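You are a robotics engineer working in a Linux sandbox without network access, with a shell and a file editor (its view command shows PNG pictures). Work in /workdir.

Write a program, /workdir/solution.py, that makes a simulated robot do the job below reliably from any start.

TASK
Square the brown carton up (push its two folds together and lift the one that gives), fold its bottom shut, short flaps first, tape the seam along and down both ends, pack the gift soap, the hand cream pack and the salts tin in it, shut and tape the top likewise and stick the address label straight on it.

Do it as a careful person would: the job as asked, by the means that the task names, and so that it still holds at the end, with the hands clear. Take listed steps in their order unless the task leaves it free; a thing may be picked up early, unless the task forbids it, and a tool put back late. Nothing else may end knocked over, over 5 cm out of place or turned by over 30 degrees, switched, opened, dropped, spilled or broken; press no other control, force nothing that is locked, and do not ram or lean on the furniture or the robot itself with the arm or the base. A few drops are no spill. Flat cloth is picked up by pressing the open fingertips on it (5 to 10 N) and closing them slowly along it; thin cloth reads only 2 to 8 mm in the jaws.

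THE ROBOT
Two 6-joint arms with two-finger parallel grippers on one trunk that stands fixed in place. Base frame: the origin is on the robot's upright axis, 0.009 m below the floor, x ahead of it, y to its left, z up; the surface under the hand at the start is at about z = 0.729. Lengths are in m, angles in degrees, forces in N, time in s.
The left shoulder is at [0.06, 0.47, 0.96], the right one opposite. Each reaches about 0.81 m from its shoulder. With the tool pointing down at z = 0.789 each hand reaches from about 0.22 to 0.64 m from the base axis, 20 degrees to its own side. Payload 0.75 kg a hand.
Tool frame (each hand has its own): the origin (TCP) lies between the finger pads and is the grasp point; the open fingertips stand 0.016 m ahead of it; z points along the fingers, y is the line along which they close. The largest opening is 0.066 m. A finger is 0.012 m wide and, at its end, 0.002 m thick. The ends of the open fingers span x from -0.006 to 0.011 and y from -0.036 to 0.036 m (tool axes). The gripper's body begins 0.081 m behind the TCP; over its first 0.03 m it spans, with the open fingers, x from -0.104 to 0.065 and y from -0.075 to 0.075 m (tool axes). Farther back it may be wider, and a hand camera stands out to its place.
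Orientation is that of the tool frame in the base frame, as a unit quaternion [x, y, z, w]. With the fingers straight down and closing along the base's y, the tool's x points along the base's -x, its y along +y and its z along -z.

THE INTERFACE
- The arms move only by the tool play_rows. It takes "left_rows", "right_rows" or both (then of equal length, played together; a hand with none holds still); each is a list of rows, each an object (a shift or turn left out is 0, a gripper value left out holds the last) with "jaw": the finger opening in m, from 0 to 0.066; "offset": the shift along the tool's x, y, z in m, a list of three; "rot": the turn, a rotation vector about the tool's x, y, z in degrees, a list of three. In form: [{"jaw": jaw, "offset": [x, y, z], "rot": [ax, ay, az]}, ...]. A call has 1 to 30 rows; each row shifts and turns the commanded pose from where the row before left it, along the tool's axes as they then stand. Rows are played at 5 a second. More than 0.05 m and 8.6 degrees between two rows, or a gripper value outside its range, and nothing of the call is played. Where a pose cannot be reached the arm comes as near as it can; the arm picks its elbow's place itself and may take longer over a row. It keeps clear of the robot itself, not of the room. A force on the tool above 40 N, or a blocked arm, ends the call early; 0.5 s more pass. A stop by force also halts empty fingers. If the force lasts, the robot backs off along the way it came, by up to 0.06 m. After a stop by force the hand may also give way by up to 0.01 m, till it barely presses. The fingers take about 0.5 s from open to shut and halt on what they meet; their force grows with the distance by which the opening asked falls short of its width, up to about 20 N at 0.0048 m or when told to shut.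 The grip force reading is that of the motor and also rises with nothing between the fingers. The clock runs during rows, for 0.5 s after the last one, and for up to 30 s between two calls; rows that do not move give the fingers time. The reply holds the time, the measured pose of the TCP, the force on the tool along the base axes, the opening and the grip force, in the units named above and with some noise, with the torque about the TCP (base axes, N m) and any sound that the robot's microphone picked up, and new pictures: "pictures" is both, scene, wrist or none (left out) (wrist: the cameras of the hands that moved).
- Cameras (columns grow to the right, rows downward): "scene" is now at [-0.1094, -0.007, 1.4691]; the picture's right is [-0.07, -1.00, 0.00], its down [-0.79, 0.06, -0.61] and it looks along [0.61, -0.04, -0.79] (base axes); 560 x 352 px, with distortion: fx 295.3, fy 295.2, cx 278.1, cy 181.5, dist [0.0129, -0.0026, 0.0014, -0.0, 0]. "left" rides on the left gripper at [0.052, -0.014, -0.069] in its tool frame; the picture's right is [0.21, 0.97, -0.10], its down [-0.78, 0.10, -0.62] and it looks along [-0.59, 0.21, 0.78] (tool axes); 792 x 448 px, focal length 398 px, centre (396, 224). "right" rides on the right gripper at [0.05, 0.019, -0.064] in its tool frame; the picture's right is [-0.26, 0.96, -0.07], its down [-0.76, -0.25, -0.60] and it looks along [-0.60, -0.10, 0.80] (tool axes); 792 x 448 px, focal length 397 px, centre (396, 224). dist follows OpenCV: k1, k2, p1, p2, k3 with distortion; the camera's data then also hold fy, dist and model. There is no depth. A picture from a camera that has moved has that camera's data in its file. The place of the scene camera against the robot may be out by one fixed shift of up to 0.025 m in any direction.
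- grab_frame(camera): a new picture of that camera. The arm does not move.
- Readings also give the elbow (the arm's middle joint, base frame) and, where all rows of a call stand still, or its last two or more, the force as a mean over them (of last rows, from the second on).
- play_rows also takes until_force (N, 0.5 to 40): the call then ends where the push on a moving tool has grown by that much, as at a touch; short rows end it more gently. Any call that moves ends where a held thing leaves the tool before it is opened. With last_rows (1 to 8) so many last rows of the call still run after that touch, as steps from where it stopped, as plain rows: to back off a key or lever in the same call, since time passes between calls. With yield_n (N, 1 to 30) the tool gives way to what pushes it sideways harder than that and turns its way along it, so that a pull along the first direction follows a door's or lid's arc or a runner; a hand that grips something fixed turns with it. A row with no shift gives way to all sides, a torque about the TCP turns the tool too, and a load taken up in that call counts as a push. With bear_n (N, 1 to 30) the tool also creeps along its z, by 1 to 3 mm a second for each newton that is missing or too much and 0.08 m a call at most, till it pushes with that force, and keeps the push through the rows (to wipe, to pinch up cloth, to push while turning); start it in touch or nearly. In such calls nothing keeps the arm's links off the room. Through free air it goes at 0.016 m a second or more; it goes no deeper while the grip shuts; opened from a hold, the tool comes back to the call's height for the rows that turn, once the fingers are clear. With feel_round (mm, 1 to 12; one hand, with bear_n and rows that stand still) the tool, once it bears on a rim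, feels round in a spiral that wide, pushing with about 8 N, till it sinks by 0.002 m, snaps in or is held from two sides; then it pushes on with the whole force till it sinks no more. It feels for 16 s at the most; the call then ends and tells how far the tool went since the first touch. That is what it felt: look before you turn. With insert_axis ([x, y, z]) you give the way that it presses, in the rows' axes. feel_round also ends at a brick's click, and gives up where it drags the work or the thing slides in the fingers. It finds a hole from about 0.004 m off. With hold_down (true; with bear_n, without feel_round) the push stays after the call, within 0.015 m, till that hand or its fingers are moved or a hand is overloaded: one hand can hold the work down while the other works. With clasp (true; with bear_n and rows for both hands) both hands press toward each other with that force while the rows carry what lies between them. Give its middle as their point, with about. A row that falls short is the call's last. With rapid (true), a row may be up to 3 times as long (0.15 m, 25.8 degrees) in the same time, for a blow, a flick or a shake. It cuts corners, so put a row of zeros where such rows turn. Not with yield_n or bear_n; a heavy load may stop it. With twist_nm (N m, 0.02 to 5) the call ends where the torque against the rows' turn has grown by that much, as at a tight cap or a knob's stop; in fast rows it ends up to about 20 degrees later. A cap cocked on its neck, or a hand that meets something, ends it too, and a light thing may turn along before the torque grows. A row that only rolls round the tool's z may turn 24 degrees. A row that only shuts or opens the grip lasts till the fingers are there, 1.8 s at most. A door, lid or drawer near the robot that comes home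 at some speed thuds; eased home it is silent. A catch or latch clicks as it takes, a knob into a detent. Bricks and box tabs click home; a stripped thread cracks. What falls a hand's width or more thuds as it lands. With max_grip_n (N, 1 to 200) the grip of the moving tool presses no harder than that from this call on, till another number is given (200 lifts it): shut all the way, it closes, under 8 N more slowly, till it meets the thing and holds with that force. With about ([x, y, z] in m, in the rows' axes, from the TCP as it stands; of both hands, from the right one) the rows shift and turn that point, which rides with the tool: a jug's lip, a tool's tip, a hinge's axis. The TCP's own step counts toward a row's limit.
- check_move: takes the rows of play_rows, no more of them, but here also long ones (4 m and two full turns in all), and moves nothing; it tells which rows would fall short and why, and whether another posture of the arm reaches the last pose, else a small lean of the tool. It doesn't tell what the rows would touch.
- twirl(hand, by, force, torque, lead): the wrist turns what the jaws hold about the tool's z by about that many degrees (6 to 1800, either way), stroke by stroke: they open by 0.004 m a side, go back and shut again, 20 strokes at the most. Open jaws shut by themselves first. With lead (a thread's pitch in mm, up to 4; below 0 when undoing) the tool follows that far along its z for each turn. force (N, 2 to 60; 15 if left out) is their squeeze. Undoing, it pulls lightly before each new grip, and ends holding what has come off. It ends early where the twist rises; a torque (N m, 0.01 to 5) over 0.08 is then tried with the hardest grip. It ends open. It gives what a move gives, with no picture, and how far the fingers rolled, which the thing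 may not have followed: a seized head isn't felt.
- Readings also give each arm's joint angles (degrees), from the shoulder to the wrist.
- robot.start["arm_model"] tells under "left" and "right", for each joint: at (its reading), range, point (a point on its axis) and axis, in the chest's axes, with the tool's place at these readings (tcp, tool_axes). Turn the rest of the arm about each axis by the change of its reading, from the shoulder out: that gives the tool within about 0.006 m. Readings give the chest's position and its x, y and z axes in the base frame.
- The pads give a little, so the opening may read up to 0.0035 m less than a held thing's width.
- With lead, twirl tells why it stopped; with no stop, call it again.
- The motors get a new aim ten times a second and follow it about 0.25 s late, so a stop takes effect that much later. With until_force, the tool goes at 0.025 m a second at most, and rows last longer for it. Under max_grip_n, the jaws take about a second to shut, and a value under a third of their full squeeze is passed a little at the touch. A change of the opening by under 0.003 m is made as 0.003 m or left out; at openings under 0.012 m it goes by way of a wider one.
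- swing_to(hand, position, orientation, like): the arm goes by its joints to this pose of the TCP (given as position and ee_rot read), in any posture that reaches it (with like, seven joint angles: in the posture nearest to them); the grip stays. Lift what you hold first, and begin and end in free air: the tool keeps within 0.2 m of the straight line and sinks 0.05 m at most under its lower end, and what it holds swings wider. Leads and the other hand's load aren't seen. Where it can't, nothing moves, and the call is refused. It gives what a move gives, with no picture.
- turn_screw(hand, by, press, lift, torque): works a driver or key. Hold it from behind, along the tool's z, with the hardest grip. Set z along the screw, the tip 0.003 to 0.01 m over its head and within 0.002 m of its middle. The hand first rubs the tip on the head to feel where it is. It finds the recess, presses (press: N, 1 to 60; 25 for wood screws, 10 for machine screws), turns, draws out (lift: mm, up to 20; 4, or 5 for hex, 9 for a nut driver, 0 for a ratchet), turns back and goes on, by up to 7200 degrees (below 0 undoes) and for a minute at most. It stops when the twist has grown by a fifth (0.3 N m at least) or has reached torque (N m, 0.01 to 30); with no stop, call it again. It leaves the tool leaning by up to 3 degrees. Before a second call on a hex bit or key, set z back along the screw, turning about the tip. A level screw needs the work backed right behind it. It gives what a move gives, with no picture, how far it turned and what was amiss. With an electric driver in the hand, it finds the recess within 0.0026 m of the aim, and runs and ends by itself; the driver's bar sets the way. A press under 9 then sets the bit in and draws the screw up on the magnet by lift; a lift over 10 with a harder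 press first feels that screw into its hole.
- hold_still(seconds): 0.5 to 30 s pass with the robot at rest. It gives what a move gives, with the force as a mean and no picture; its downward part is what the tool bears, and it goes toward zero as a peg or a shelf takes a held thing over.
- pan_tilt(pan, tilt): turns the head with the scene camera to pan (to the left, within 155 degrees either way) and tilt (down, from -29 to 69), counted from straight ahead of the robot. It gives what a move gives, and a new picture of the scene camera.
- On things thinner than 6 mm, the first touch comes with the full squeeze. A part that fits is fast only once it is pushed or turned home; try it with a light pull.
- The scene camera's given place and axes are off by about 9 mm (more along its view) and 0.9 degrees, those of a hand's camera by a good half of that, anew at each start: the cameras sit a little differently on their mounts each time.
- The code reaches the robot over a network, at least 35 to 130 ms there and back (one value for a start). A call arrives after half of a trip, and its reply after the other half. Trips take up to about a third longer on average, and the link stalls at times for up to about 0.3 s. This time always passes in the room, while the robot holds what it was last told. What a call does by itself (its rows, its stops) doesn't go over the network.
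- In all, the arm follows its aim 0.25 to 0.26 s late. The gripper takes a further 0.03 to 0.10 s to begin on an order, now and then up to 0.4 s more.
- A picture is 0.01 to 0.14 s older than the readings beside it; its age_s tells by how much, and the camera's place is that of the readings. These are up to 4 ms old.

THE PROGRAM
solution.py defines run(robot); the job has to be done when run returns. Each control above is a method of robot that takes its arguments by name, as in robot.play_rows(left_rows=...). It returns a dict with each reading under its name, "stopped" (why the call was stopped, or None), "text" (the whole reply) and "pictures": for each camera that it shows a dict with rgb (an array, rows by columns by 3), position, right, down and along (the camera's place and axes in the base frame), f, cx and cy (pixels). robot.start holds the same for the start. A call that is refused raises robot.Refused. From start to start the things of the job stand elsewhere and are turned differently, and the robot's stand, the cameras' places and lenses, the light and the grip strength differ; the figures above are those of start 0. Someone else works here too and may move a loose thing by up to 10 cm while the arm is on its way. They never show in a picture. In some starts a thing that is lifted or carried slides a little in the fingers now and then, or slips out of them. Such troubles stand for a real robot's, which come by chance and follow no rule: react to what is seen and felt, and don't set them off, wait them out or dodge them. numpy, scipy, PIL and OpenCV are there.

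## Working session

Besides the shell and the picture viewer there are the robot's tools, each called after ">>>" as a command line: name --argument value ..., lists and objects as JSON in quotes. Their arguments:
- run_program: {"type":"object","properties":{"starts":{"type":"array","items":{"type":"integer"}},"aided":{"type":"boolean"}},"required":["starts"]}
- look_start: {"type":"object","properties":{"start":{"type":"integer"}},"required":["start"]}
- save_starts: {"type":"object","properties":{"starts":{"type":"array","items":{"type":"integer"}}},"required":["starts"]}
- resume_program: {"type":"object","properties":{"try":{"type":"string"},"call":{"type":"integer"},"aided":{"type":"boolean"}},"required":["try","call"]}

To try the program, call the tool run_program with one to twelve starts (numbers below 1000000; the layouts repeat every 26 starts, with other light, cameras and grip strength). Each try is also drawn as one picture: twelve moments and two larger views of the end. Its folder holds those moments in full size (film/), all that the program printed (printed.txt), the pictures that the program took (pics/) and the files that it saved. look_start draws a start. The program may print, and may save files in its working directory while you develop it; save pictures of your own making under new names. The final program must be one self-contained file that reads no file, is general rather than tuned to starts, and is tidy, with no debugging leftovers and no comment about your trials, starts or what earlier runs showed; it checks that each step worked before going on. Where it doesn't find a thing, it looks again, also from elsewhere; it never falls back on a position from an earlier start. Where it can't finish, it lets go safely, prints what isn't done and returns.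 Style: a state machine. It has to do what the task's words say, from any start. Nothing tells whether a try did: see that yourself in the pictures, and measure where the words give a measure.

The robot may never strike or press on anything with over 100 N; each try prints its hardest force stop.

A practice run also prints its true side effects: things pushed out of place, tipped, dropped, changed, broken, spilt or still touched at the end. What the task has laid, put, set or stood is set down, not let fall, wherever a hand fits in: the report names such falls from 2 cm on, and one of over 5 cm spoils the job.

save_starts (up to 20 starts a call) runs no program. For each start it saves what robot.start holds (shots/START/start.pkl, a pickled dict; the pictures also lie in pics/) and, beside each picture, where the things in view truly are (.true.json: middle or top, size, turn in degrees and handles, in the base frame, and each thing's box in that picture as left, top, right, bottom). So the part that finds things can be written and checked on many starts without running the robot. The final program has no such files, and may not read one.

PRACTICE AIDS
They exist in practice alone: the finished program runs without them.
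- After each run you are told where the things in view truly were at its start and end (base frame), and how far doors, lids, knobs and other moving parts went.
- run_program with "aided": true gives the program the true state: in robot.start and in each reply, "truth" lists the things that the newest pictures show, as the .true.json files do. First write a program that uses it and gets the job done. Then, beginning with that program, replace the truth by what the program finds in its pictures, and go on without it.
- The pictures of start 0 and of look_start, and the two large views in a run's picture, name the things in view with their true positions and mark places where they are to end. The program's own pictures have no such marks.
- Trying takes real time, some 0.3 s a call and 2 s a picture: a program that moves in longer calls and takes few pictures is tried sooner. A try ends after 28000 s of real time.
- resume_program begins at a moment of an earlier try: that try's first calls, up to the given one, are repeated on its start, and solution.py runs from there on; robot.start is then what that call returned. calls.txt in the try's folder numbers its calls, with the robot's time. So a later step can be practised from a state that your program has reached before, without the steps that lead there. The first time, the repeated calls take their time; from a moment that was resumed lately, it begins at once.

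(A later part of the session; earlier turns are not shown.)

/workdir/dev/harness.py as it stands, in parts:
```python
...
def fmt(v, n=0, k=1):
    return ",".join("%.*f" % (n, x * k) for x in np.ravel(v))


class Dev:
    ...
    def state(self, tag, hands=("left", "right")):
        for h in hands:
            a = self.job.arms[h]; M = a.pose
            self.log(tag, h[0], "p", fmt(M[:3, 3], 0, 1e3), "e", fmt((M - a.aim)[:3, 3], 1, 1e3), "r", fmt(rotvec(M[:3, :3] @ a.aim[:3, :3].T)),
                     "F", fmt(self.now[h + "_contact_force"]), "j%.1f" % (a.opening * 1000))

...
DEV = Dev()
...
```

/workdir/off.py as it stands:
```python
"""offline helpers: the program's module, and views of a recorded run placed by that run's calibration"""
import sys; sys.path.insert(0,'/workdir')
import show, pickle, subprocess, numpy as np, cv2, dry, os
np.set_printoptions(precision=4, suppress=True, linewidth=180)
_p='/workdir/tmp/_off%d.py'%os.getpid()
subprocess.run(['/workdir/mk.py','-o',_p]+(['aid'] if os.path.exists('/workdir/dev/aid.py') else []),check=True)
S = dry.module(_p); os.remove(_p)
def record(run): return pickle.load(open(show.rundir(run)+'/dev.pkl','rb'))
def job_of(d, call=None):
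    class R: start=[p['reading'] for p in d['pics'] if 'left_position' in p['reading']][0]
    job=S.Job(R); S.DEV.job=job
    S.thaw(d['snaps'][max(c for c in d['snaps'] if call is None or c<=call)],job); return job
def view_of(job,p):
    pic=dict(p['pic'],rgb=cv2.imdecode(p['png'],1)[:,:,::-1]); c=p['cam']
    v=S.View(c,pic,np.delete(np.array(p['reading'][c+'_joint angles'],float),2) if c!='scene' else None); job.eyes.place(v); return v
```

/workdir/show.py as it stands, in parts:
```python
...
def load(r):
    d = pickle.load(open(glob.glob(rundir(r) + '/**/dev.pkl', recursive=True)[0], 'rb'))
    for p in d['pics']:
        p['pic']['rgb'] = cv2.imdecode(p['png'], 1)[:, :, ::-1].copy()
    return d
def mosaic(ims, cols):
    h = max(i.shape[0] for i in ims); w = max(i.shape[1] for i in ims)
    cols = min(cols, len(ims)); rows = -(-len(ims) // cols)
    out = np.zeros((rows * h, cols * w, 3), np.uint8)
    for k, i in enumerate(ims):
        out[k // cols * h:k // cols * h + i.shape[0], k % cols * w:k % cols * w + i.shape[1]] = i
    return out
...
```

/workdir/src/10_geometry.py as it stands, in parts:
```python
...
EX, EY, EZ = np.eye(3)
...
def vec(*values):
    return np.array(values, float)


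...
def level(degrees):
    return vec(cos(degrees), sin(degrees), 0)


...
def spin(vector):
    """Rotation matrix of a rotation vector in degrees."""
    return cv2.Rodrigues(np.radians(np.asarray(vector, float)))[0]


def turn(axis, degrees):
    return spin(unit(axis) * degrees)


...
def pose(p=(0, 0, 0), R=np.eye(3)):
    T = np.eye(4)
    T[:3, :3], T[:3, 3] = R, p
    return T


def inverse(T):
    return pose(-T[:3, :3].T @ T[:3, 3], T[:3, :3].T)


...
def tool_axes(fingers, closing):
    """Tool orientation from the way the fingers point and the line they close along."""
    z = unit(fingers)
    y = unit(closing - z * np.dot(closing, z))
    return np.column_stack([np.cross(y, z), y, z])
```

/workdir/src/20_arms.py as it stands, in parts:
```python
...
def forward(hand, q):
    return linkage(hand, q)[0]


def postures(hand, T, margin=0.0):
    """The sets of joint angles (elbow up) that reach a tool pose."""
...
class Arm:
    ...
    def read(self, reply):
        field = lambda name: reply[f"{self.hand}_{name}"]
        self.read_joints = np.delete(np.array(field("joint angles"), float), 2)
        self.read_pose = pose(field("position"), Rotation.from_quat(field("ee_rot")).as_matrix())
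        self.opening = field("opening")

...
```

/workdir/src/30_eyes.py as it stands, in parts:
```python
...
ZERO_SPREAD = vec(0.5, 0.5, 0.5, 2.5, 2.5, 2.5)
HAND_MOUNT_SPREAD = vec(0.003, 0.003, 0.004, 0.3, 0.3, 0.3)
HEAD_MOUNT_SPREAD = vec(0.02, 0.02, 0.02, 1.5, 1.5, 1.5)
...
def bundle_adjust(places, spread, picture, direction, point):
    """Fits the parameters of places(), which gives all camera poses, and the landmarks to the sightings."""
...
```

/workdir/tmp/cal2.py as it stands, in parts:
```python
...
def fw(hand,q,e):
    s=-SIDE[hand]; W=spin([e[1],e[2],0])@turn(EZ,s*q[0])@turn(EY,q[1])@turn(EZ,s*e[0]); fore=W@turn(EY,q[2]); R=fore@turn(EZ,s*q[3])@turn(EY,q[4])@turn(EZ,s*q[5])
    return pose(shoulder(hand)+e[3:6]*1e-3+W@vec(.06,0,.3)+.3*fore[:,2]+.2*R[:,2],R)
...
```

```bash
cd /workdir && cat > tmp/cal4.py <<'E'
exec(open('/workdir/tmp/cal2.py').read().split('for s in')[0])
for s in (22,12):
    d=record('47:%d'%s); job=job_of(d); pics=[p for p in d['pics'] if p['call']>3]; views=[view_of(job,p) for p in pics]; z0=d['pics'][-1]['truth']['tape board']['foot_top_z'][0]
    pic,di,pt=pickle.load(open('/workdir/tmp/sight_%d.pkl'%s,'rb'))
    for name,ex,fl,fr,k1 in (('t+s',[0,1,1,5,5,5],0,0,0),('fl+',[0]*6,.005,0,0),('fl-',[0]*6,-.005,0,0),('fr+',[0]*6,0,.005,0),('fr-',[0]*6,0,-.005,0),('k+',[0]*6,0,0,.004),('k-',[0]*6,0,0,-.004)):
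        def places(x):
            x=x.reshape(-1,6); out=[views[0].given@pose(x[4,:3],spin(x[4,3:]))]
            for v in views[1:]:
                k=int(v.camera=='right'); out.append(fw(v.camera,v.joints+x[k],x[5+k])@inverse(forward(v.camera,v.joints))@v.given@pose(x[2+k,:3],spin(x[2+k,3:])))
            return np.array(out)
        dd=di*(1+np.where(pic==0,0,np.where(pic<=10,fl,fr)+k1*(di**2).sum(1)))[:,None]
        x,P=bundle_adjust(places,np.r_[ZERO_SPREAD,ZERO_SPREAD,HAND_MOUNT_SPREAD,HAND_MOUNT_SPREAD,HEAD_MOUNT_SPREAD,ex,ex]+1e-6,pic,dd,pt); h=(P[:,2]-z0)*1e3
        print(s,name,'%.1f'%np.median(h[(h>5)&(h<24)]),S.DEV.lines[-1].split('[')[2],fmt(x[30:][np.abs(x[30:])>1e-3],2))
E
time python3 tmp/cal4.py
```

```text
22 t+s 15.2 0.1847 0.3341 0.6201]  -0.08,-0.16,-3.04,0.11,-0.65,0.09,0.63,2.75,0.10,-0.30
22 fl+ 18.1 0.2174 0.3999 0.7587]  
22 fl- 18.0 0.2256 0.4122 0.7954]  
22 fr+ 18.0 0.2206 0.4103 0.7845]  
22 fr- 17.9 0.2216 0.3999 0.7536]  
22 k+ 18.0 0.2257 0.4191 0.7931]  
22 k- 18.0 0.2237 0.3985 0.7753]  
12 t+s 12.8 0.2236 0.4189 0.7732]  0.05,-0.09,-2.60,1.21,-0.49,0.21,0.34,3.08,-0.98,-0.03
12 fl+ 13.9 0.2413 0.4632 0.8574]  
12 fl- 13.7 0.2494 0.48   0.9062]  
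12 fr+ 13.9 0.2479 0.4767 0.8917]  
12 fr- 13.8 0.2415 0.4612 0.8569]  
12 k+ 13.7 0.2486 0.4704 0.8796]  
12 k- 14.0 0.2467 0.4766 0.9014]  
real	0m22.364s
user	0m36.852s
sys	0m0.235s
```

```bash
cd /workdir
for r in 013 014 015 017 018 026 035 036 037; do echo "#### $r"; sed -n '/^def experiment/,$p' runs/${r}_start19/solution.py | grep -v "^\s*$" | cut -c1-260; done
```

```text
#### 013
def experiment(robot):
    A = dev_arms(robot)
    p = robot.pan_tilt(pan=0, tilt=50)["pictures"]["scene"]
    z0 = tr("order tray")["foot_top_z"][0]
    def frame():
        Pr = np.array(tr("back wall")["pivot"]); Pm = np.array(tr("left wall")["pivot"])
        u = unit((Pm - Pr) * [1, 1, 0]); Pr[2] = z0
        return Pr, Pr + 0.37 * u, u
    Pr, Pl, u = frame()
    D0 = tip(Pr + 0.10 * u + 0.03 * EZ, tool_axes(-EZ, u))
    A.swing("right", shifted(D0, 0.05 * EZ))
    A.move({"right": shifted(D0, -0.017 * EZ)}, speed=0.08)
    A.move({"right": A.aim["right"]}, push={"right": -6 * EZ}); DEV.state("press", ["right"])
    A.move({"right": shifted(A.aim["right"], 0.015 * u)}, speed=0.03)
    A.move({"right": shifted(A.aim["right"], 0.05 * EZ)}, push={"right": 0 * EZ})
    def at(h, out, up):
        Pr, Pl, u = frame(); s = SIDE[h]
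        return tip((Pl if s > 0 else Pr) + s * out * u + up * EZ, tool_axes(lean(-s * u, 25), u), (0, s * 0.033, 0.016))
    dz = {}
    for h in SIDE:
        A.swing(h, at(h, 0.008, 0.06)); A.move({h: at(h, 0.008, 0.012)})
        A.move({h: at(h, 0.008, -0.003)}, speed=0.02); DEV.state("table", [h])
        dz[h] = A.measured(h)[2, 3] - at(h, 0, 0)[2, 3]
    DEV.log(dz)
    for hl, hr in ((0.003, 0.008), (0.002, 0.010), (0.0045, 0.007)):
        H = {"left": hl + dz["left"], "right": hr + dz["right"]}
        A.move({h: [at(h, 0.008, H[h]), at(h, 0.0, H[h])] for h in SIDE}, speed=0.02); DEV.state("at")
        for F in (8, 16, 22, 26):
            r = A.play({h: [A.aim[h]] * 5 for h in SIDE}, push={h: -SIDE[h] * F * u for h in SIDE}); angles("F%d" % F)
            if r["stopped"] or tr("left wall")["now"] > 5: break
        DEV.state("end")
        DEV.snap("left"); DEV.snap("right")
        if r["stopped"] or tr("left wall")["now"] > 5: break
        A.play({h: [A.aim[h]] * 5 for h in SIDE}, push={h: 0 * u for h in SIDE})
        A.move({h: at(h, 0.008, 0.012) for h in SIDE})
#### 014
def experiment(robot):
    A = dev_arms(robot)
    u = turn(EZ, 2) @ EY
    T0 = A.aim["right"]
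    for a in (3, 4, 6, 8, 11, 15, 20):
        d = 0.15 * (u * (1 - math.cos(math.radians(a))) + EZ * (math.sin(math.radians(a)) - 0.035))
        r = A.move({"right": shifted(T0, d)}, speed=0.02); DEV.state("lift%d" % a); angles()
        if r["stopped"]: break
    DEV.snap("scene"); angles()
#### 015
def experiment(robot):
    A = dev_arms(robot)
    DEV.snap("scene")
    z0 = 0.727
    Pr = np.array(tr("back wall")["pivot"]); Pm = np.array(tr("left wall")["pivot"])
    u = unit((Pm - Pr) * [1, 1, 0])
    a0 = math.radians(tr("left wall")["now"])
    H = Pr + 0.15 * (u * math.cos(a0) - EZ * math.sin(a0)); Pl = H + 0.22 * u
    DEV.log(H, Pl)
    for F in (12, 6, 3, 0):
        A.play({h: [A.aim[h]] * 3 for h in SIDE}, push={h: -SIDE[h] * F * u for h in SIDE}); angles("F%d" % F)
    A.move({"left": shifted(A.aim["left"], 0.02 * u + 0.01 * EZ)}); angles("left off")
    L = lambda out, up: tip(Pl + out * u + up * EZ, tool_axes(lean(-u, 48), u))
    A.move({"left": [shifted(A.aim["left"], 0.04 * u), L(0.02, 0.01), L(0.01, 0.001), L(0.003, 0.001)]}, jaws={"left": 0.0}, speed=0.05); DEV.state("L", ["left"]); angles()
    def Rr(a, ln):
        a = math.radians(a)
        return tip(H + 0.15 * (-u * math.cos(a) + EZ * math.sin(a)) - 0.002 * u, tool_axes(lean(u, ln), u), (0, -0.033, 0.016 - 0.015 * min(1, a)))
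    for a in (30, 40, 50, 60, 70, 80, 90):
        r = A.move({"right": Rr(a, 25)}, speed=0.05); DEV.state("a%d" % a, ["right"]); angles()
    DEV.snap("scene")
    for a in (80, 70, 60, 50, 90, 100, 110, 90, 80, 70, 60):
        r = A.move({"right": Rr(a, 25)}, speed=0.05); angles("a%d" % a)
    DEV.snap("scene")
#### 017
def experiment(robot):
    A = dev_arms(robot)
    DEV.snap("scene")
    u = turn(EZ, 6) @ EY
    T = A.aim["right"]; off = (0, 0.033, 0.016)
    p = apply(A.measured("right"), off); DEV.log(p)
    z0 = 0.727
    def at(a):
        return tip(vec(p[0], p[1], z0 + 0.007 + 0.15 * math.sin(math.radians(a))), tool_axes(lean(u, 5), u), off)
    A.move({"left": shifted(A.aim["left"], 0.02 * u + 0.02 * EZ), "right": at(127)}, speed=0.05); angles("a")
    A.move({"left": shifted(A.aim["left"], 0.1 * u + 0.14 * EZ)}); angles("b")
    for a in (140, 155, 170):
        A.move({"right": at(a)}, speed=0.05); angles("down%d" % a); DEV.snap("scene")
        A.move({"right": shifted(at(90), 0.01 * EZ)}, speed=0.05); angles("free")
    DEV.snap("scene")
#### 018
def experiment(robot):
    A = dev_arms(robot)
    u = turn(EZ, 9) @ EY
    T = A.aim["right"]
    A.note(robot.hold_still(seconds=20)); angles("held")
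    A.move({"right": shifted(T, 0.03 * EZ - 0.03 * u)}, speed=0.03); angles("free")
    A.move({"right": shifted(T, 0.06 * EZ - 0.08 * u)}, speed=0.03); angles("free")
    A.move({"right": shifted(T, 0.08 * EZ - 0.12 * u)}, speed=0.03); angles("free")
    for k in range(3):
        A.note(robot.hold_still(seconds=5)); angles("wait")
    DEV.snap("scene")
#### 026
def experiment(robot):
    A = dev_arms(robot)
    DEV.snap("scene")
    K = carton(); h = "right"
    def at(K, g=0, back=0):
        R = turn(EX, g) @ tool_axes(EZ, -EY)
        return K @ pose(vec(0, 0.077, -0.047 - back), R)
    A.move({h: shifted(A.aim[h], 0.06 * SIDE[h] * EY + 0.05 * EZ) for h in SIDE}, jaws={h: 0.066 for h in SIDE})
    DEV.log(postures(h, at(K, 30, 0.11)), postures(h, at(K)))
    A.swing(h, shifted(at(K, 30, 0.11), 0.06 * EZ))
    A.move({h: [at(K, 30, 0.11), at(K, 22, 0.06), at(K, 10, 0.025), at(K, 2, -0.008)]}, speed=0.06); DEV.state("in", [h]); angles(); DEV.snap("right")
    K = shifted(K, 0.006 * K[:3, 2])
    A.play({h: [at(K)] * 5}, jaws={h: 0}); DEV.state("pinch", [h]); angles(); DEV.snap("scene")
    E0 = pose((0.345, -0.03, 0.727 + 0.1265), np.column_stack([EY, np.cross(-EZ, EY), -EZ]))
    E = pose((0.37, -0.03, 0.727 + 0.1265), turn(EZ, -120) @ E0[:3, :3])
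    A.move({h: at(shifted(K, 0.05 * EZ))}, speed=0.08); angles()
    Ks = [shifted(between(K, E, t), (0.05 - 0.03 * t + 0.05 * math.sin(math.pi * t)) * EZ) for t in np.linspace(0.125, 1, 8)]
    A.move({h: [at(k) for k in Ks]}, speed=0.08, spin=30); DEV.state("turned", [h]); angles(); DEV.snap("scene"); DEV.log(carton())
    A.move({h: at(E)}, speed=0.03); DEV.state("down", [h]); angles()
    A.play({h: [at(E)] * 3}, jaws={h: 0.04})
    DEV.snap("scene"); angles(); DEV.log(carton())
#### 035
def experiment(robot):
    A = dev_arms(robot)
    st("begin")
    N, F = hinge("near"), hinge("far")
    A.move({"right": [fp("right", F, 0.05, -0.02)]}, speed=0.04)
    A.note(robot.hold_still(seconds=3)); st("f")
    A.move({"right": [fp("right", F, 0.035, 0.01), fp("right", F, 0, 0.05), fp("right", F, 0.035, 0.055, -1)]}, speed=0.06)
    F = hinge("far")
    A.move({"right": [fp("right", F, r, z, -1) for r, z in ((0.05, 0.02), (0.055, 0.0), (0.05, -0.02), (0.045, -0.035), (0.04, -0.045), (0.033, -0.055))]}, speed=0.04)
    A.note(robot.hold_still(seconds=10)); st("over")
    A.move({h: [fp(h, H, 0.05, -0.02, -1), fp(h, H, 0.04, 0.05, -1), fp(h, H, 0.02, 0.14, -1)] for h, H in (("left", N), ("right", F))}, speed=0.08); st("shorts")
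    L, R = hinge("L"), hinge("R")
    A.move({"left": fp("left", L, -0.02, 0.11), "right": fp("right", R, -0.02, 0.11)})
    A.move({"left": fp("left", L, -0.02, 0.058), "right": [fp("right", R, -0.02, 0.05), fp("right", R, -0.012, -0.005), fp("right", R, -0.004, -0.005)]}, speed=0.06); st("ready")
    for r, z, f in ((0.0, 0.058, 2), (0.015, 0.056, 6), (0.03, 0.05, 6), (0.045, 0.037, 4), (0.055, 0.015, 1), (0.055, 0.0, 0), (0.055, -0.02, 0)):
        A.move({"left": fp("left", L, r, z), "right": A.aim["right"]}, speed=0.03, push={"left": L[1] * f, "right": R[1] * f}); st("r%.3f" % r); DEV.state("")
#### 036
def experiment(robot):
    global GRASP
    A = dev_arms(robot)
    st("begin")
    L, R = hinge("L"), hinge("R")
    A.move({"right": [fp("right", R, -0.025, 0.0), fp("right", R, -0.025, 0.08), fp("right", R, -0.02, 0.11, -1), fp("right", R, -0.02, 0.058, -1)]}, speed=0.06)
    A.move({"left": [fp("left", L, 0.045, 0.03), fp("left", L, 0.0, 0.04), fp("left", L, 0.045, 0.05, -1), fp("left", L, 0.05, 0.0, -1), fp("left", L, 0.055, -0.003, -1)]}, speed=0.06); st("caged")
    for r, z, f in ((0.0, 0.058, 2), (0.015, 0.056, 6), (0.03, 0.05, 6), (0.045, 0.037, 4), (0.055, 0.015, 1), (0.055, -0.005, 0)):
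        A.move({"right": fp("right", R, r, z, -1), "left": A.aim["left"]}, speed=0.03, push={"left": L[1] * f, "right": R[1] * f}); st("r%.3f" % r)
    DEV.state("")
    A.move({"left": [fp("left", L, 0.045, 0.06, -1), fp("left", L, 0.0, 0.09, -1)]}, speed=0.06)
    A.note(robot.hold_still(seconds=5))
    A.move({"right": [fp("right", R, 0.045, 0.06, -1), fp("right", R, -0.1, 0.09, -1)]}, speed=0.1); st("free")
    L, R = hinge("L"), hinge("R"); c = (L[0] + R[0]) / 2 + 0.002 * EZ; u = R[1]; t = np.cross(EZ, u)
    DEV.log(c, u, t)
    Rl = tool_axes(lean(-u, 45), -t)
    A.move({"left": tip(c + 0.06 * t - 0.028 * u + 0.06 * EZ, Rl)}, jaws={"left": 0.02})
    A.move({"left": tip(c + 0.06 * t - 0.022 * u + 0.004 * EZ, Rl)}, speed=0.04, push={"left": -10 * EZ}); st("held"); DEV.state("", ["left"]); DEV.snap("left")
    g = tr("red tape gun"); G = pose(g["centre"], turn(EZ, g["yaw"]))
    T = G @ GRASP
    A.move({"right": shifted(T, 0.1 * EZ)})
    A.move({"right": T}, speed=0.05)
    A.grip("right", 0.0, 3)
    A.move({"right": shifted(T, 0.03 * EZ)}, speed=0.05, push={"right": 3.5 * EZ})
    A.move({"right": shifted(T, 0.17 * EZ)}, speed=0.08)
    A.move({"right": gun_pose(vec(0.42, -0.22, 0.95), t, 20) @ GRASP}); st("gun"); roller(A)
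    DEV.marks = {DEV.calls: (c, u, t, inverse(true_gun(A)) @ A.measured("right"))}
#### 037
def experiment(robot):
    global GRASP
    A = dev_arms(robot)
    st("begin")
    L, R = hinge("L"), hinge("R")
    A.move({"right": fp("right", R, 0.045, -0.003, -1, s=0.025)}, speed=0.03, push={"right": -6 * EZ}); st("slid")
    A.move({"left": [fp("left", L, 0.045, 0.03, -1), fp("left", L, 0.03, 0.075, -1)]}, speed=0.06); st("free")
    L, R = hinge("L"), hinge("R"); c = (L[0] + R[0]) / 2 + 0.002 * EZ; u = R[1]; t = np.cross(EZ, u)
    Rl = tool_axes(lean(-u, 48), -t)
    A.move({"left": tip(c + 0.07 * t + 0.04 * u + 0.06 * EZ, Rl)}, jaws={"left": 0.02})
    A.move({"left": [tip(c + 0.07 * t + a * u + h * EZ, Rl) for a, h in ((0.02, 0.03), (0.01, 0.012), (-0.015, 0.012), (-0.018, 0.004))]}, speed=0.03, push={"left": -10 * EZ}); st("held"); DEV.state(""); DEV.snap("left")
    A.move({"right": [fp("right", R, 0.04, 0.03, -1, s=0.025), fp("right", R, -0.1, 0.09, -1)]}, speed=0.1, push={"right": 0 * EZ}); st("alone")
    G = pose([0.431, -0.274, 0.764], turn(EZ, 9))
    T = G @ GRASP
    A.move({"right": shifted(T, 0.1 * EZ)})
    A.move({"right": T}, speed=0.05)
    A.grip("right", 0.0, 3)
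    A.move({"right": shifted(T, 0.03 * EZ)}, speed=0.05, push={"right": 3.5 * EZ})
    A.move({"right": shifted(T, 0.17 * EZ)}, speed=0.08)
    A.move({"right": gun_pose(vec(0.42, -0.22, 0.95), t, 20) @ GRASP}); st("gun"); roller(A)
    L, R = hinge("L"), hinge("R"); c = (L[0] + R[0]) / 2 + 0.002 * EZ; u = R[1]; t = np.cross(EZ, u)
    DEV.marks = {DEV.calls: (c, u, t, inverse(true_gun(A)) @ A.measured("right"))}
```

```bash
cd /workdir && for r in 016 034 040 044; do echo "#### $r"; sed -n '/^def experiment/,$p' runs/${r}_start19/solution.py | grep -v "^\s*$" | grep -v "DEV.log(\"%.0f\|A.play({\"right\": \[between" | cut -c1-230; done; ./lg 13 | grep -v "^\[.*\] \(at\|end\)" | head -20; ./lg 14 | grep -v lift | head; python3 - <<'E'
import show,cv2,numpy as np
ims=[]
for r,k in (('14',-1),('15',-1),('18',-1),('26',-4),('26',-1),('36',-8)):
    d=show.load(r); ps=[p for p in d['pics'] if p['cam']=='scene']; p=ps[k]
    ims.append(cv2.resize(p['pic']['rgb'][85:245,170:400,::-1],None,fx=1.9,fy=1.9,interpolation=cv2.INTER_CUBIC))
cv2.imwrite('tmp/a.png',show.mosaic(ims,3))
E
```

```text
#### 016
def experiment(robot):
    A = dev_arms(robot)
    DEV.snap("scene")
    u = turn(EZ, 6) @ EY
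    A.move({"left": shifted(A.aim["left"], 0.1 * EZ)})
    T = A.aim["right"]
    for k in range(1, 7):
        A.move({"right": shifted(T, k * (-0.02 * u + 0.003 * EZ))}, speed=0.05); angles("back%d" % k)
    for k in range(3):
        A.note(robot.hold_still(seconds=5)); angles("wait")
    DEV.snap("scene")
#### 034
def experiment(robot):
    A = dev_arms(robot)
    st("begin")
    N, F = hinge("near"), hinge("far")
    for r, z in ((-0.005, 0.058), (0.01, 0.058), (0.025, 0.058), (0.04, 0.056), (0.055, 0.05), (0.065, 0.035), (0.07, 0.015), (0.065, 0.0)):
        A.move({"right": fp("right", F, r, z)}, speed=0.04); st("r%.3f" % r); DEV.state("", ["right"])
#### 040
def experiment(robot):
    global GRASP
    A = dev_arms(robot)
    st("begin")
    GRASP = pose((-0.036, -0.018, -0.006), tool_axes(lean(EX, 38), -EY))
    L, R = hinge("L"), hinge("R"); c = (L[0] + R[0]) / 2 + 0.002 * EZ; u = R[1]; t = np.cross(EZ, u)
    G = pose([0.431, -0.274, 0.764], turn(EZ, 9))
    T = G @ GRASP
    A.move({"right": shifted(A.aim["right"], vec(0.08, -0.1, 0))})
    A.glide("right", shifted(T, 0.15 * EZ))
    A.move({"right": shifted(T, 0.05 * EZ)}, speed=0.08)
    A.move({"right": T}, speed=0.04); DEV.state("at", ["right"]); DEV.snap("right"); gun()
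    A.grip("right", 0.0, 3); DEV.state("grip", ["right"]); st("grip"); gun()
    A.move({"right": shifted(T, 0.03 * EZ)}, speed=0.05, push={"right": 3.5 * EZ}); st("lift"); gun()
    A.move({"right": shifted(T, 0.15 * EZ)}, speed=0.06); DEV.snap("right"); gun()
    A.glide("right", gun_pose(vec(0.45, -0.2, 0.95), t, 15) @ GRASP); st("gun"); roller(A); DEV.snap("right")
    DEV.marks = {DEV.calls: (c, u, t, inverse(true_gun(A)) @ A.measured("right"))}
#### 044
def experiment(robot):
    global GRASP
    A = dev_arms(robot)
    c, u, t, GRASP = RESUME["mark"]
    at = lambda s, h, th: gun_pose(c + s * t + h * EZ - 0.005 * u, t, th) @ GRASP
    B = np.array([t, u, EZ])
    def go(s, h, th, ft, fz, speed=0.02):
        T = at(s, h, th); n = max(4, int(np.linalg.norm((T - A.aim["right"])[:3, 3]) / speed * 5))
        G = true_gun(A)
    st("begin")
    go(0.122, -0.024, 57, 0, -1)
    for f in (3, 5, 7, 9):
        go(0.118, -0.024, 57, -f, -1)
    for h in (-0.035, -0.045, -0.055, -0.065):
        go(0.118, h, 57, -8, -1)
    st("down")
    for th in (47, 40, 33, 26):
        go(0.118, -0.065, th, -6, -1, 0.04)
    go(0.15, -0.06, 30, 0, 0)
    A.move({"right": [at(0.15, -0.02, 40)]}, speed=0.06)
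    A.move({"right": [shifted(at(0.14, 0.03, 40), -0.14 * u)]}, speed=0.06); st("b")
[4] press r p 360,-91,756 e -0,-1,-0 r 0,-0,-0 F -1,-1,10 j65.8
[9] table l p 350,175,757 e -0,2,4 r -0,0,0 F -13,12,20 j66.0
[12] table r p 365,-167,758 e -1,-1,6 r 0,1,-1 F -14,-14,23 j66.0
[12] {'left': np.float64(0.001152672769970553), 'right': np.float64(0.002852672769970477)}
[14] F8 bw=178 lw=2 ([0.355, 0.081, 0.729], -88.0, 0)
[15] F16 bw=177 lw=2 ([0.356, 0.081, 0.729], -88.0, 0)
[16] F22 bw=177 fb=0 lw=2 ([0.357, 0.081, 0.729], -88.0, 0)
[17] F26 bw=177 fb=0 lw=2 ([0.357, 0.081, 0.729], -88.0, 0)
[23] F8 bw=178 fb=0 lw=2 ([0.354, 0.075, 0.729], -87.0, 0)
[24] F16 bw=177 fb=0 lw=2 ([0.354, 0.076, 0.729], -87.0, 0)
[25] F22 bw=177 fb=0 lw=2 ([0.355, 0.076, 0.729], -87.0, 0)
[26] F26 bw=177 fb=0 ft=0 lw=2 ([0.356, 0.076, 0.729], -87.0, 0)
[32] F8 bw=178 fb=0 ft=0 lw=2 ([0.356, 0.078, 0.729], -87.0, 0)
[33] F16 bw=178 fb=0 ft=0 lw=2 ([0.357, 0.077, 0.729], -87.0, 0)
[34] F22 bw=177 fb=0 ft=0 lw=2 ([0.357, 0.077, 0.729], -87.0, 0)
[35] F26 bw=177 fb=0 ft=0 lw=2 ([0.358, 0.077, 0.729], -87.0, 0)
[18]  bw=177.5 fb=0.2 lw=2.5 ([0.357, 0.081, 0.729], -88.0, 0)
[19]  bw=177.4 fb=0.2 lw=2.6 ([0.357, 0.081, 0.729], -88.0, 0)
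[20]  bw=175.4 fb=0.2 lw=4.6 ([0.357, 0.081, 0.729], -88.0, 0)
[21]  bw=172.9 fb=0.2 lw=7.1 ([0.357, 0.081, 0.729], -88.0, 0)
[22]  bw=169.5 fb=0.2 lw=10.5 ([0.357, 0.081, 0.729], -88.0, 0)
[23]  bw=164.5 fb=0.2 lw=15.5 ([0.357, 0.081, 0.729], -88.0, 0)
[24]  bw=157.7 fb=0.2 lw=22.4 ([0.358, 0.081, 0.729], -87.0, 0)
[25]  bw=157.7 fb=0.2 lw=22.4 rb=0.1 ([0.358, 0.081, 0.729], -87.0, 0)
```

View /workdir/tmp/a.png

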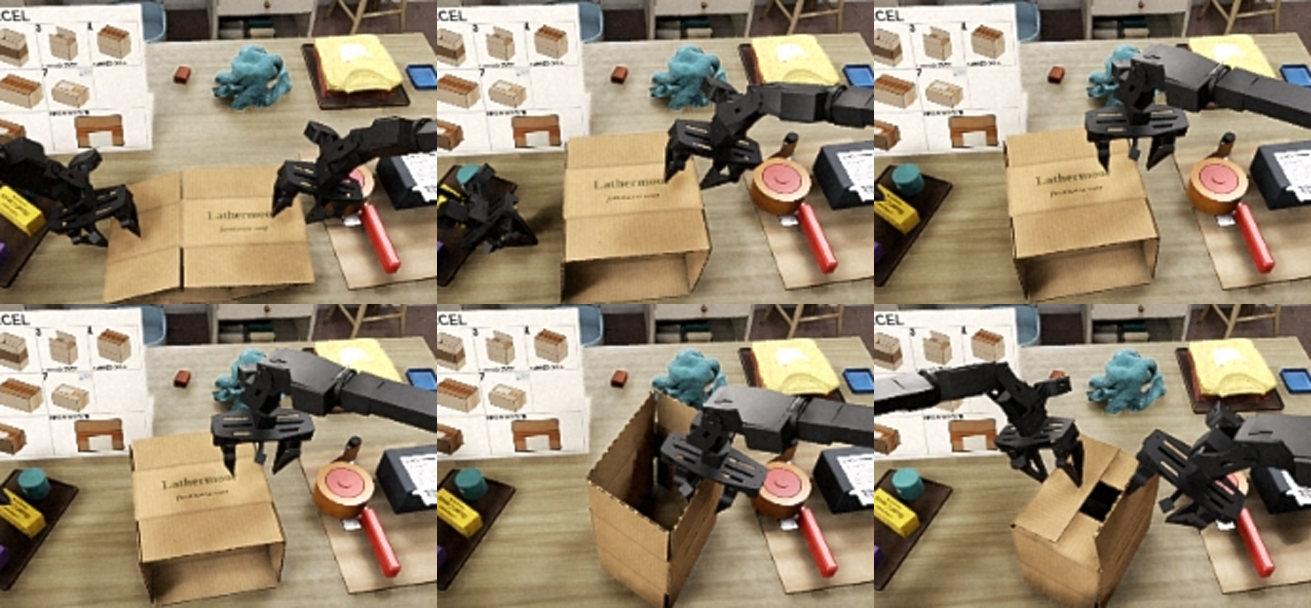

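```bash
cd /workdir && cat tmp/k5.py | head -8 && cat > tmp/k7.py <<'E'
import sys; sys.path.insert(0,'/workdir')
from off import *
import json,glob
globals().update({k:v for k,v in vars(S).items() if k[0]!='_'})
def truth(s):
    T={}
    for f in glob.glob('/workdir/shots/%d/**/*.true.json'%s,recursive=True):
        j=json.load(open(f)); T.update({t['name']:t for t in (j if isinstance(j,list) else j.get('things') or list(j.values())[0])})
    return T
def dist(p,t):
    q=turn(EZ,-t['yaw'])@(p-t['centre']); return np.linalg.norm(np.maximum(np.abs(q[:2])-np.array(t['size'][:2])/2,0))
if __name__=='__main__':
  for s in range(26):
    T=truth(s); c=T['brown carton']; u=-level(c['yaw']); P1=c['centre']+0.111*u; P3=P1-0.372*u
    f=lambda p,n:'%3.0f'%(1e3*dist(p,T[n])) if n in T else '  ?'
    K=pose(vec(*c['centre'])-0.075*u+0.077*EZ,np.column_stack([u,EZ,np.cross(u,EZ)]))
    qs=postures('right',K@pose((0,0.077,-0.047),tool_axes(EZ,-EY)))
    print(s,fmt((P1+P3)[:2]/2,3),'%3d'%(c['yaw']+90),'tray',f(P1,'order tray'),'goods',min(f(P1,n) for n in('gift soap','salts tin','hand cream pack') if n in T),'board',f(P3,'tape board'),[fmt(q) for q in qs])
E
python3 tmp/k7.py
```

```text
from k4 import *
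import json,glob
def truth(s):
    T={}
    for f in glob.glob('/workdir/shots/%d/pics/*.true.json'%s):
        d=json.load(open(f))
        for t in (d if isinstance(d,list) else d.get('things',d)): T[t['name']]=t
    return T
0 0.457,-0.042  -1 tray  70 goods 106 board   ? ['71,49,91,-104,78,51', '71,49,91,76,-78,-129']
1 0.412,-0.037  -5 tray  75 goods 136 board   ? ['77,51,88,-96,85,49', '77,51,88,84,-85,-131']Traceback (most recent call last):
  File "/workdir/tmp/k7.py", line 14, in <module>
    T=truth(s); c=T['brown carton']; u=-level(c['yaw']); P1=c['centre']+0.111*u; P3=P1-0.372*u
                  ~^^^^^^^^^^^^^^^^
KeyError: 'brown carton'
```

```bash
cd /workdir && python3 - <<'E'
s=open('tmp/k7.py').read()
s=s.replace("    return T\n","""    if 'brown carton' not in T and 'brown carton inside' in T:
        i=T['brown carton inside']; T['brown carton']=dict(yaw=i['yaw'],centre=i['top']+0.044*level(i['yaw']+90)-0.077*EZ)
    if 'tape board' not in T:
        g=T.get('red tape gun'); l=T.get('address label')
        if g: T['tape board']=dict(yaw=g['yaw']-90,size=[.27,.33],centre=g['centre']+turn(EZ,g['yaw'])@vec(.002,-.075,0))
        elif l: T['tape board']=dict(yaw=l['yaw'],size=[.27,.33],centre=l['centre']+turn(EZ,l['yaw']+90)@vec(-.005,.07,0))
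    return T
""").replace("T=truth(s); c=T['brown carton'];","T=truth(s); c=T.get('brown carton')\n    if not c: continue\n    pass;")
open('tmp/k7.py','w').write(s)
E
python3 tmp/k7.py | cut -c1-95
```

```text
0 0.457,-0.042  -1 tray  70 goods 106 board  18 ['71,49,91,-104,78,51', '71,49,91,76,-78,-129']
1 0.412,-0.037  -5 tray  75 goods 136 board  26 ['77,51,88,-96,85,49', '77,51,88,84,-85,-131']
2 0.414,0.004 -18 tray  24 goods  63 board 126 ['78,67,52,-87,95,29', '78,67,52,93,-95,-151']
3 0.414,0.011  11 tray  64 goods 128 board  33 ['76,48,94,-111,75,55', '76,48,94,69,-75,-125']
4 0.417,0.069 -11 tray  40 goods  77 board  43 []
5 0.388,-0.026 -11 tray 106 goods 138 board  11 ['80,56,78,-89,91,44', '80,56,78,91,-91,-136']
6 0.428,-0.008   2 tray  46 goods  75 board  20 ['75,51,88,-103,79,50', '75,51,88,77,-79,-130']
7 0.469,-0.032   4 tray  54 goods  65 board  20 ['69,50,93,-110,75,55', '69,50,93,70,-75,-125']
8 0.384,-0.007 -12 tray 113 goods 135 board  33 ['81,59,70,-88,92,39', '81,59,70,92,-92,-141']
9 0.439,0.031   9 tray  54 goods 107 board  51 ['74,53,84,-109,73,50', '74,53,84,71,-73,-130']
10 0.448,-0.050 -13 tray  36 goods  98 board   2 ['73,55,79,-93,87,43', '73,55,79,87,-87,-137']
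11 0.366,0.051 -18 tray  44 goods  96 board  89 []
12 0.435,-0.034   6 tray  29 goods  51 board  55 ['73,48,98,-110,77,58', '73,48,98,70,-77,-122'
13 0.393,-0.082 -10 tray  75 goods 146 board  19 ['78,47,96,-91,89,53', '78,47,96,89,-89,-127']
14 0.487,0.053   1 tray  98 goods 153 board  35 ['71,64,59,-101,73,34', '71,64,59,79,-73,-146']
15 0.478,-0.008  -4 tray  56 goods  94 board   5 ['70,56,75,-100,78,42', '70,56,75,80,-78,-138'
16 0.358,0.022   1 tray  73 goods 123 board  49 ['84,54,81,-95,85,45', '84,54,81,85,-85,-135']
17 0.371,0.038 -18 tray  27 goods  72 board  63 []
18 0.469,-0.026  -3 tray  55 goods  98 board  23 ['70,53,83,-102,78,47', '70,53,83,78,-78,-133'
19 0.354,-0.006   3 tray 134 goods 147 board  32 ['84,48,92,-97,84,51', '84,48,92,83,-84,-129']
20 0.432,-0.005  14 tray  46 goods  73 board  58 ['72,47,99,-118,73,61', '72,47,99,62,-73,-119'
21 0.445,0.010  11 tray  47 goods  97 board  38 ['72,49,92,-113,72,54', '72,49,92,67,-72,-126']
22 0.465,-0.030   7 tray  46 goods 110 board  31 ['69,49,96,-114,74,58', '69,49,96,66,-74,-122'
23 0.392,-0.064 -11 tray  72 goods 101 board   6 ['79,51,89,-90,90,50', '79,51,89,90,-90,-130']
24 0.483,-0.049 -13 tray  62 goods  94 board  40 ['69,57,74,-95,84,41', '69,57,74,85,-84,-139']
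25 0.416,-0.011  -1 tray  39 goods  88 board  40 ['77,52,86,-99,82,48', '77,52,86,81,-82,-132']
```

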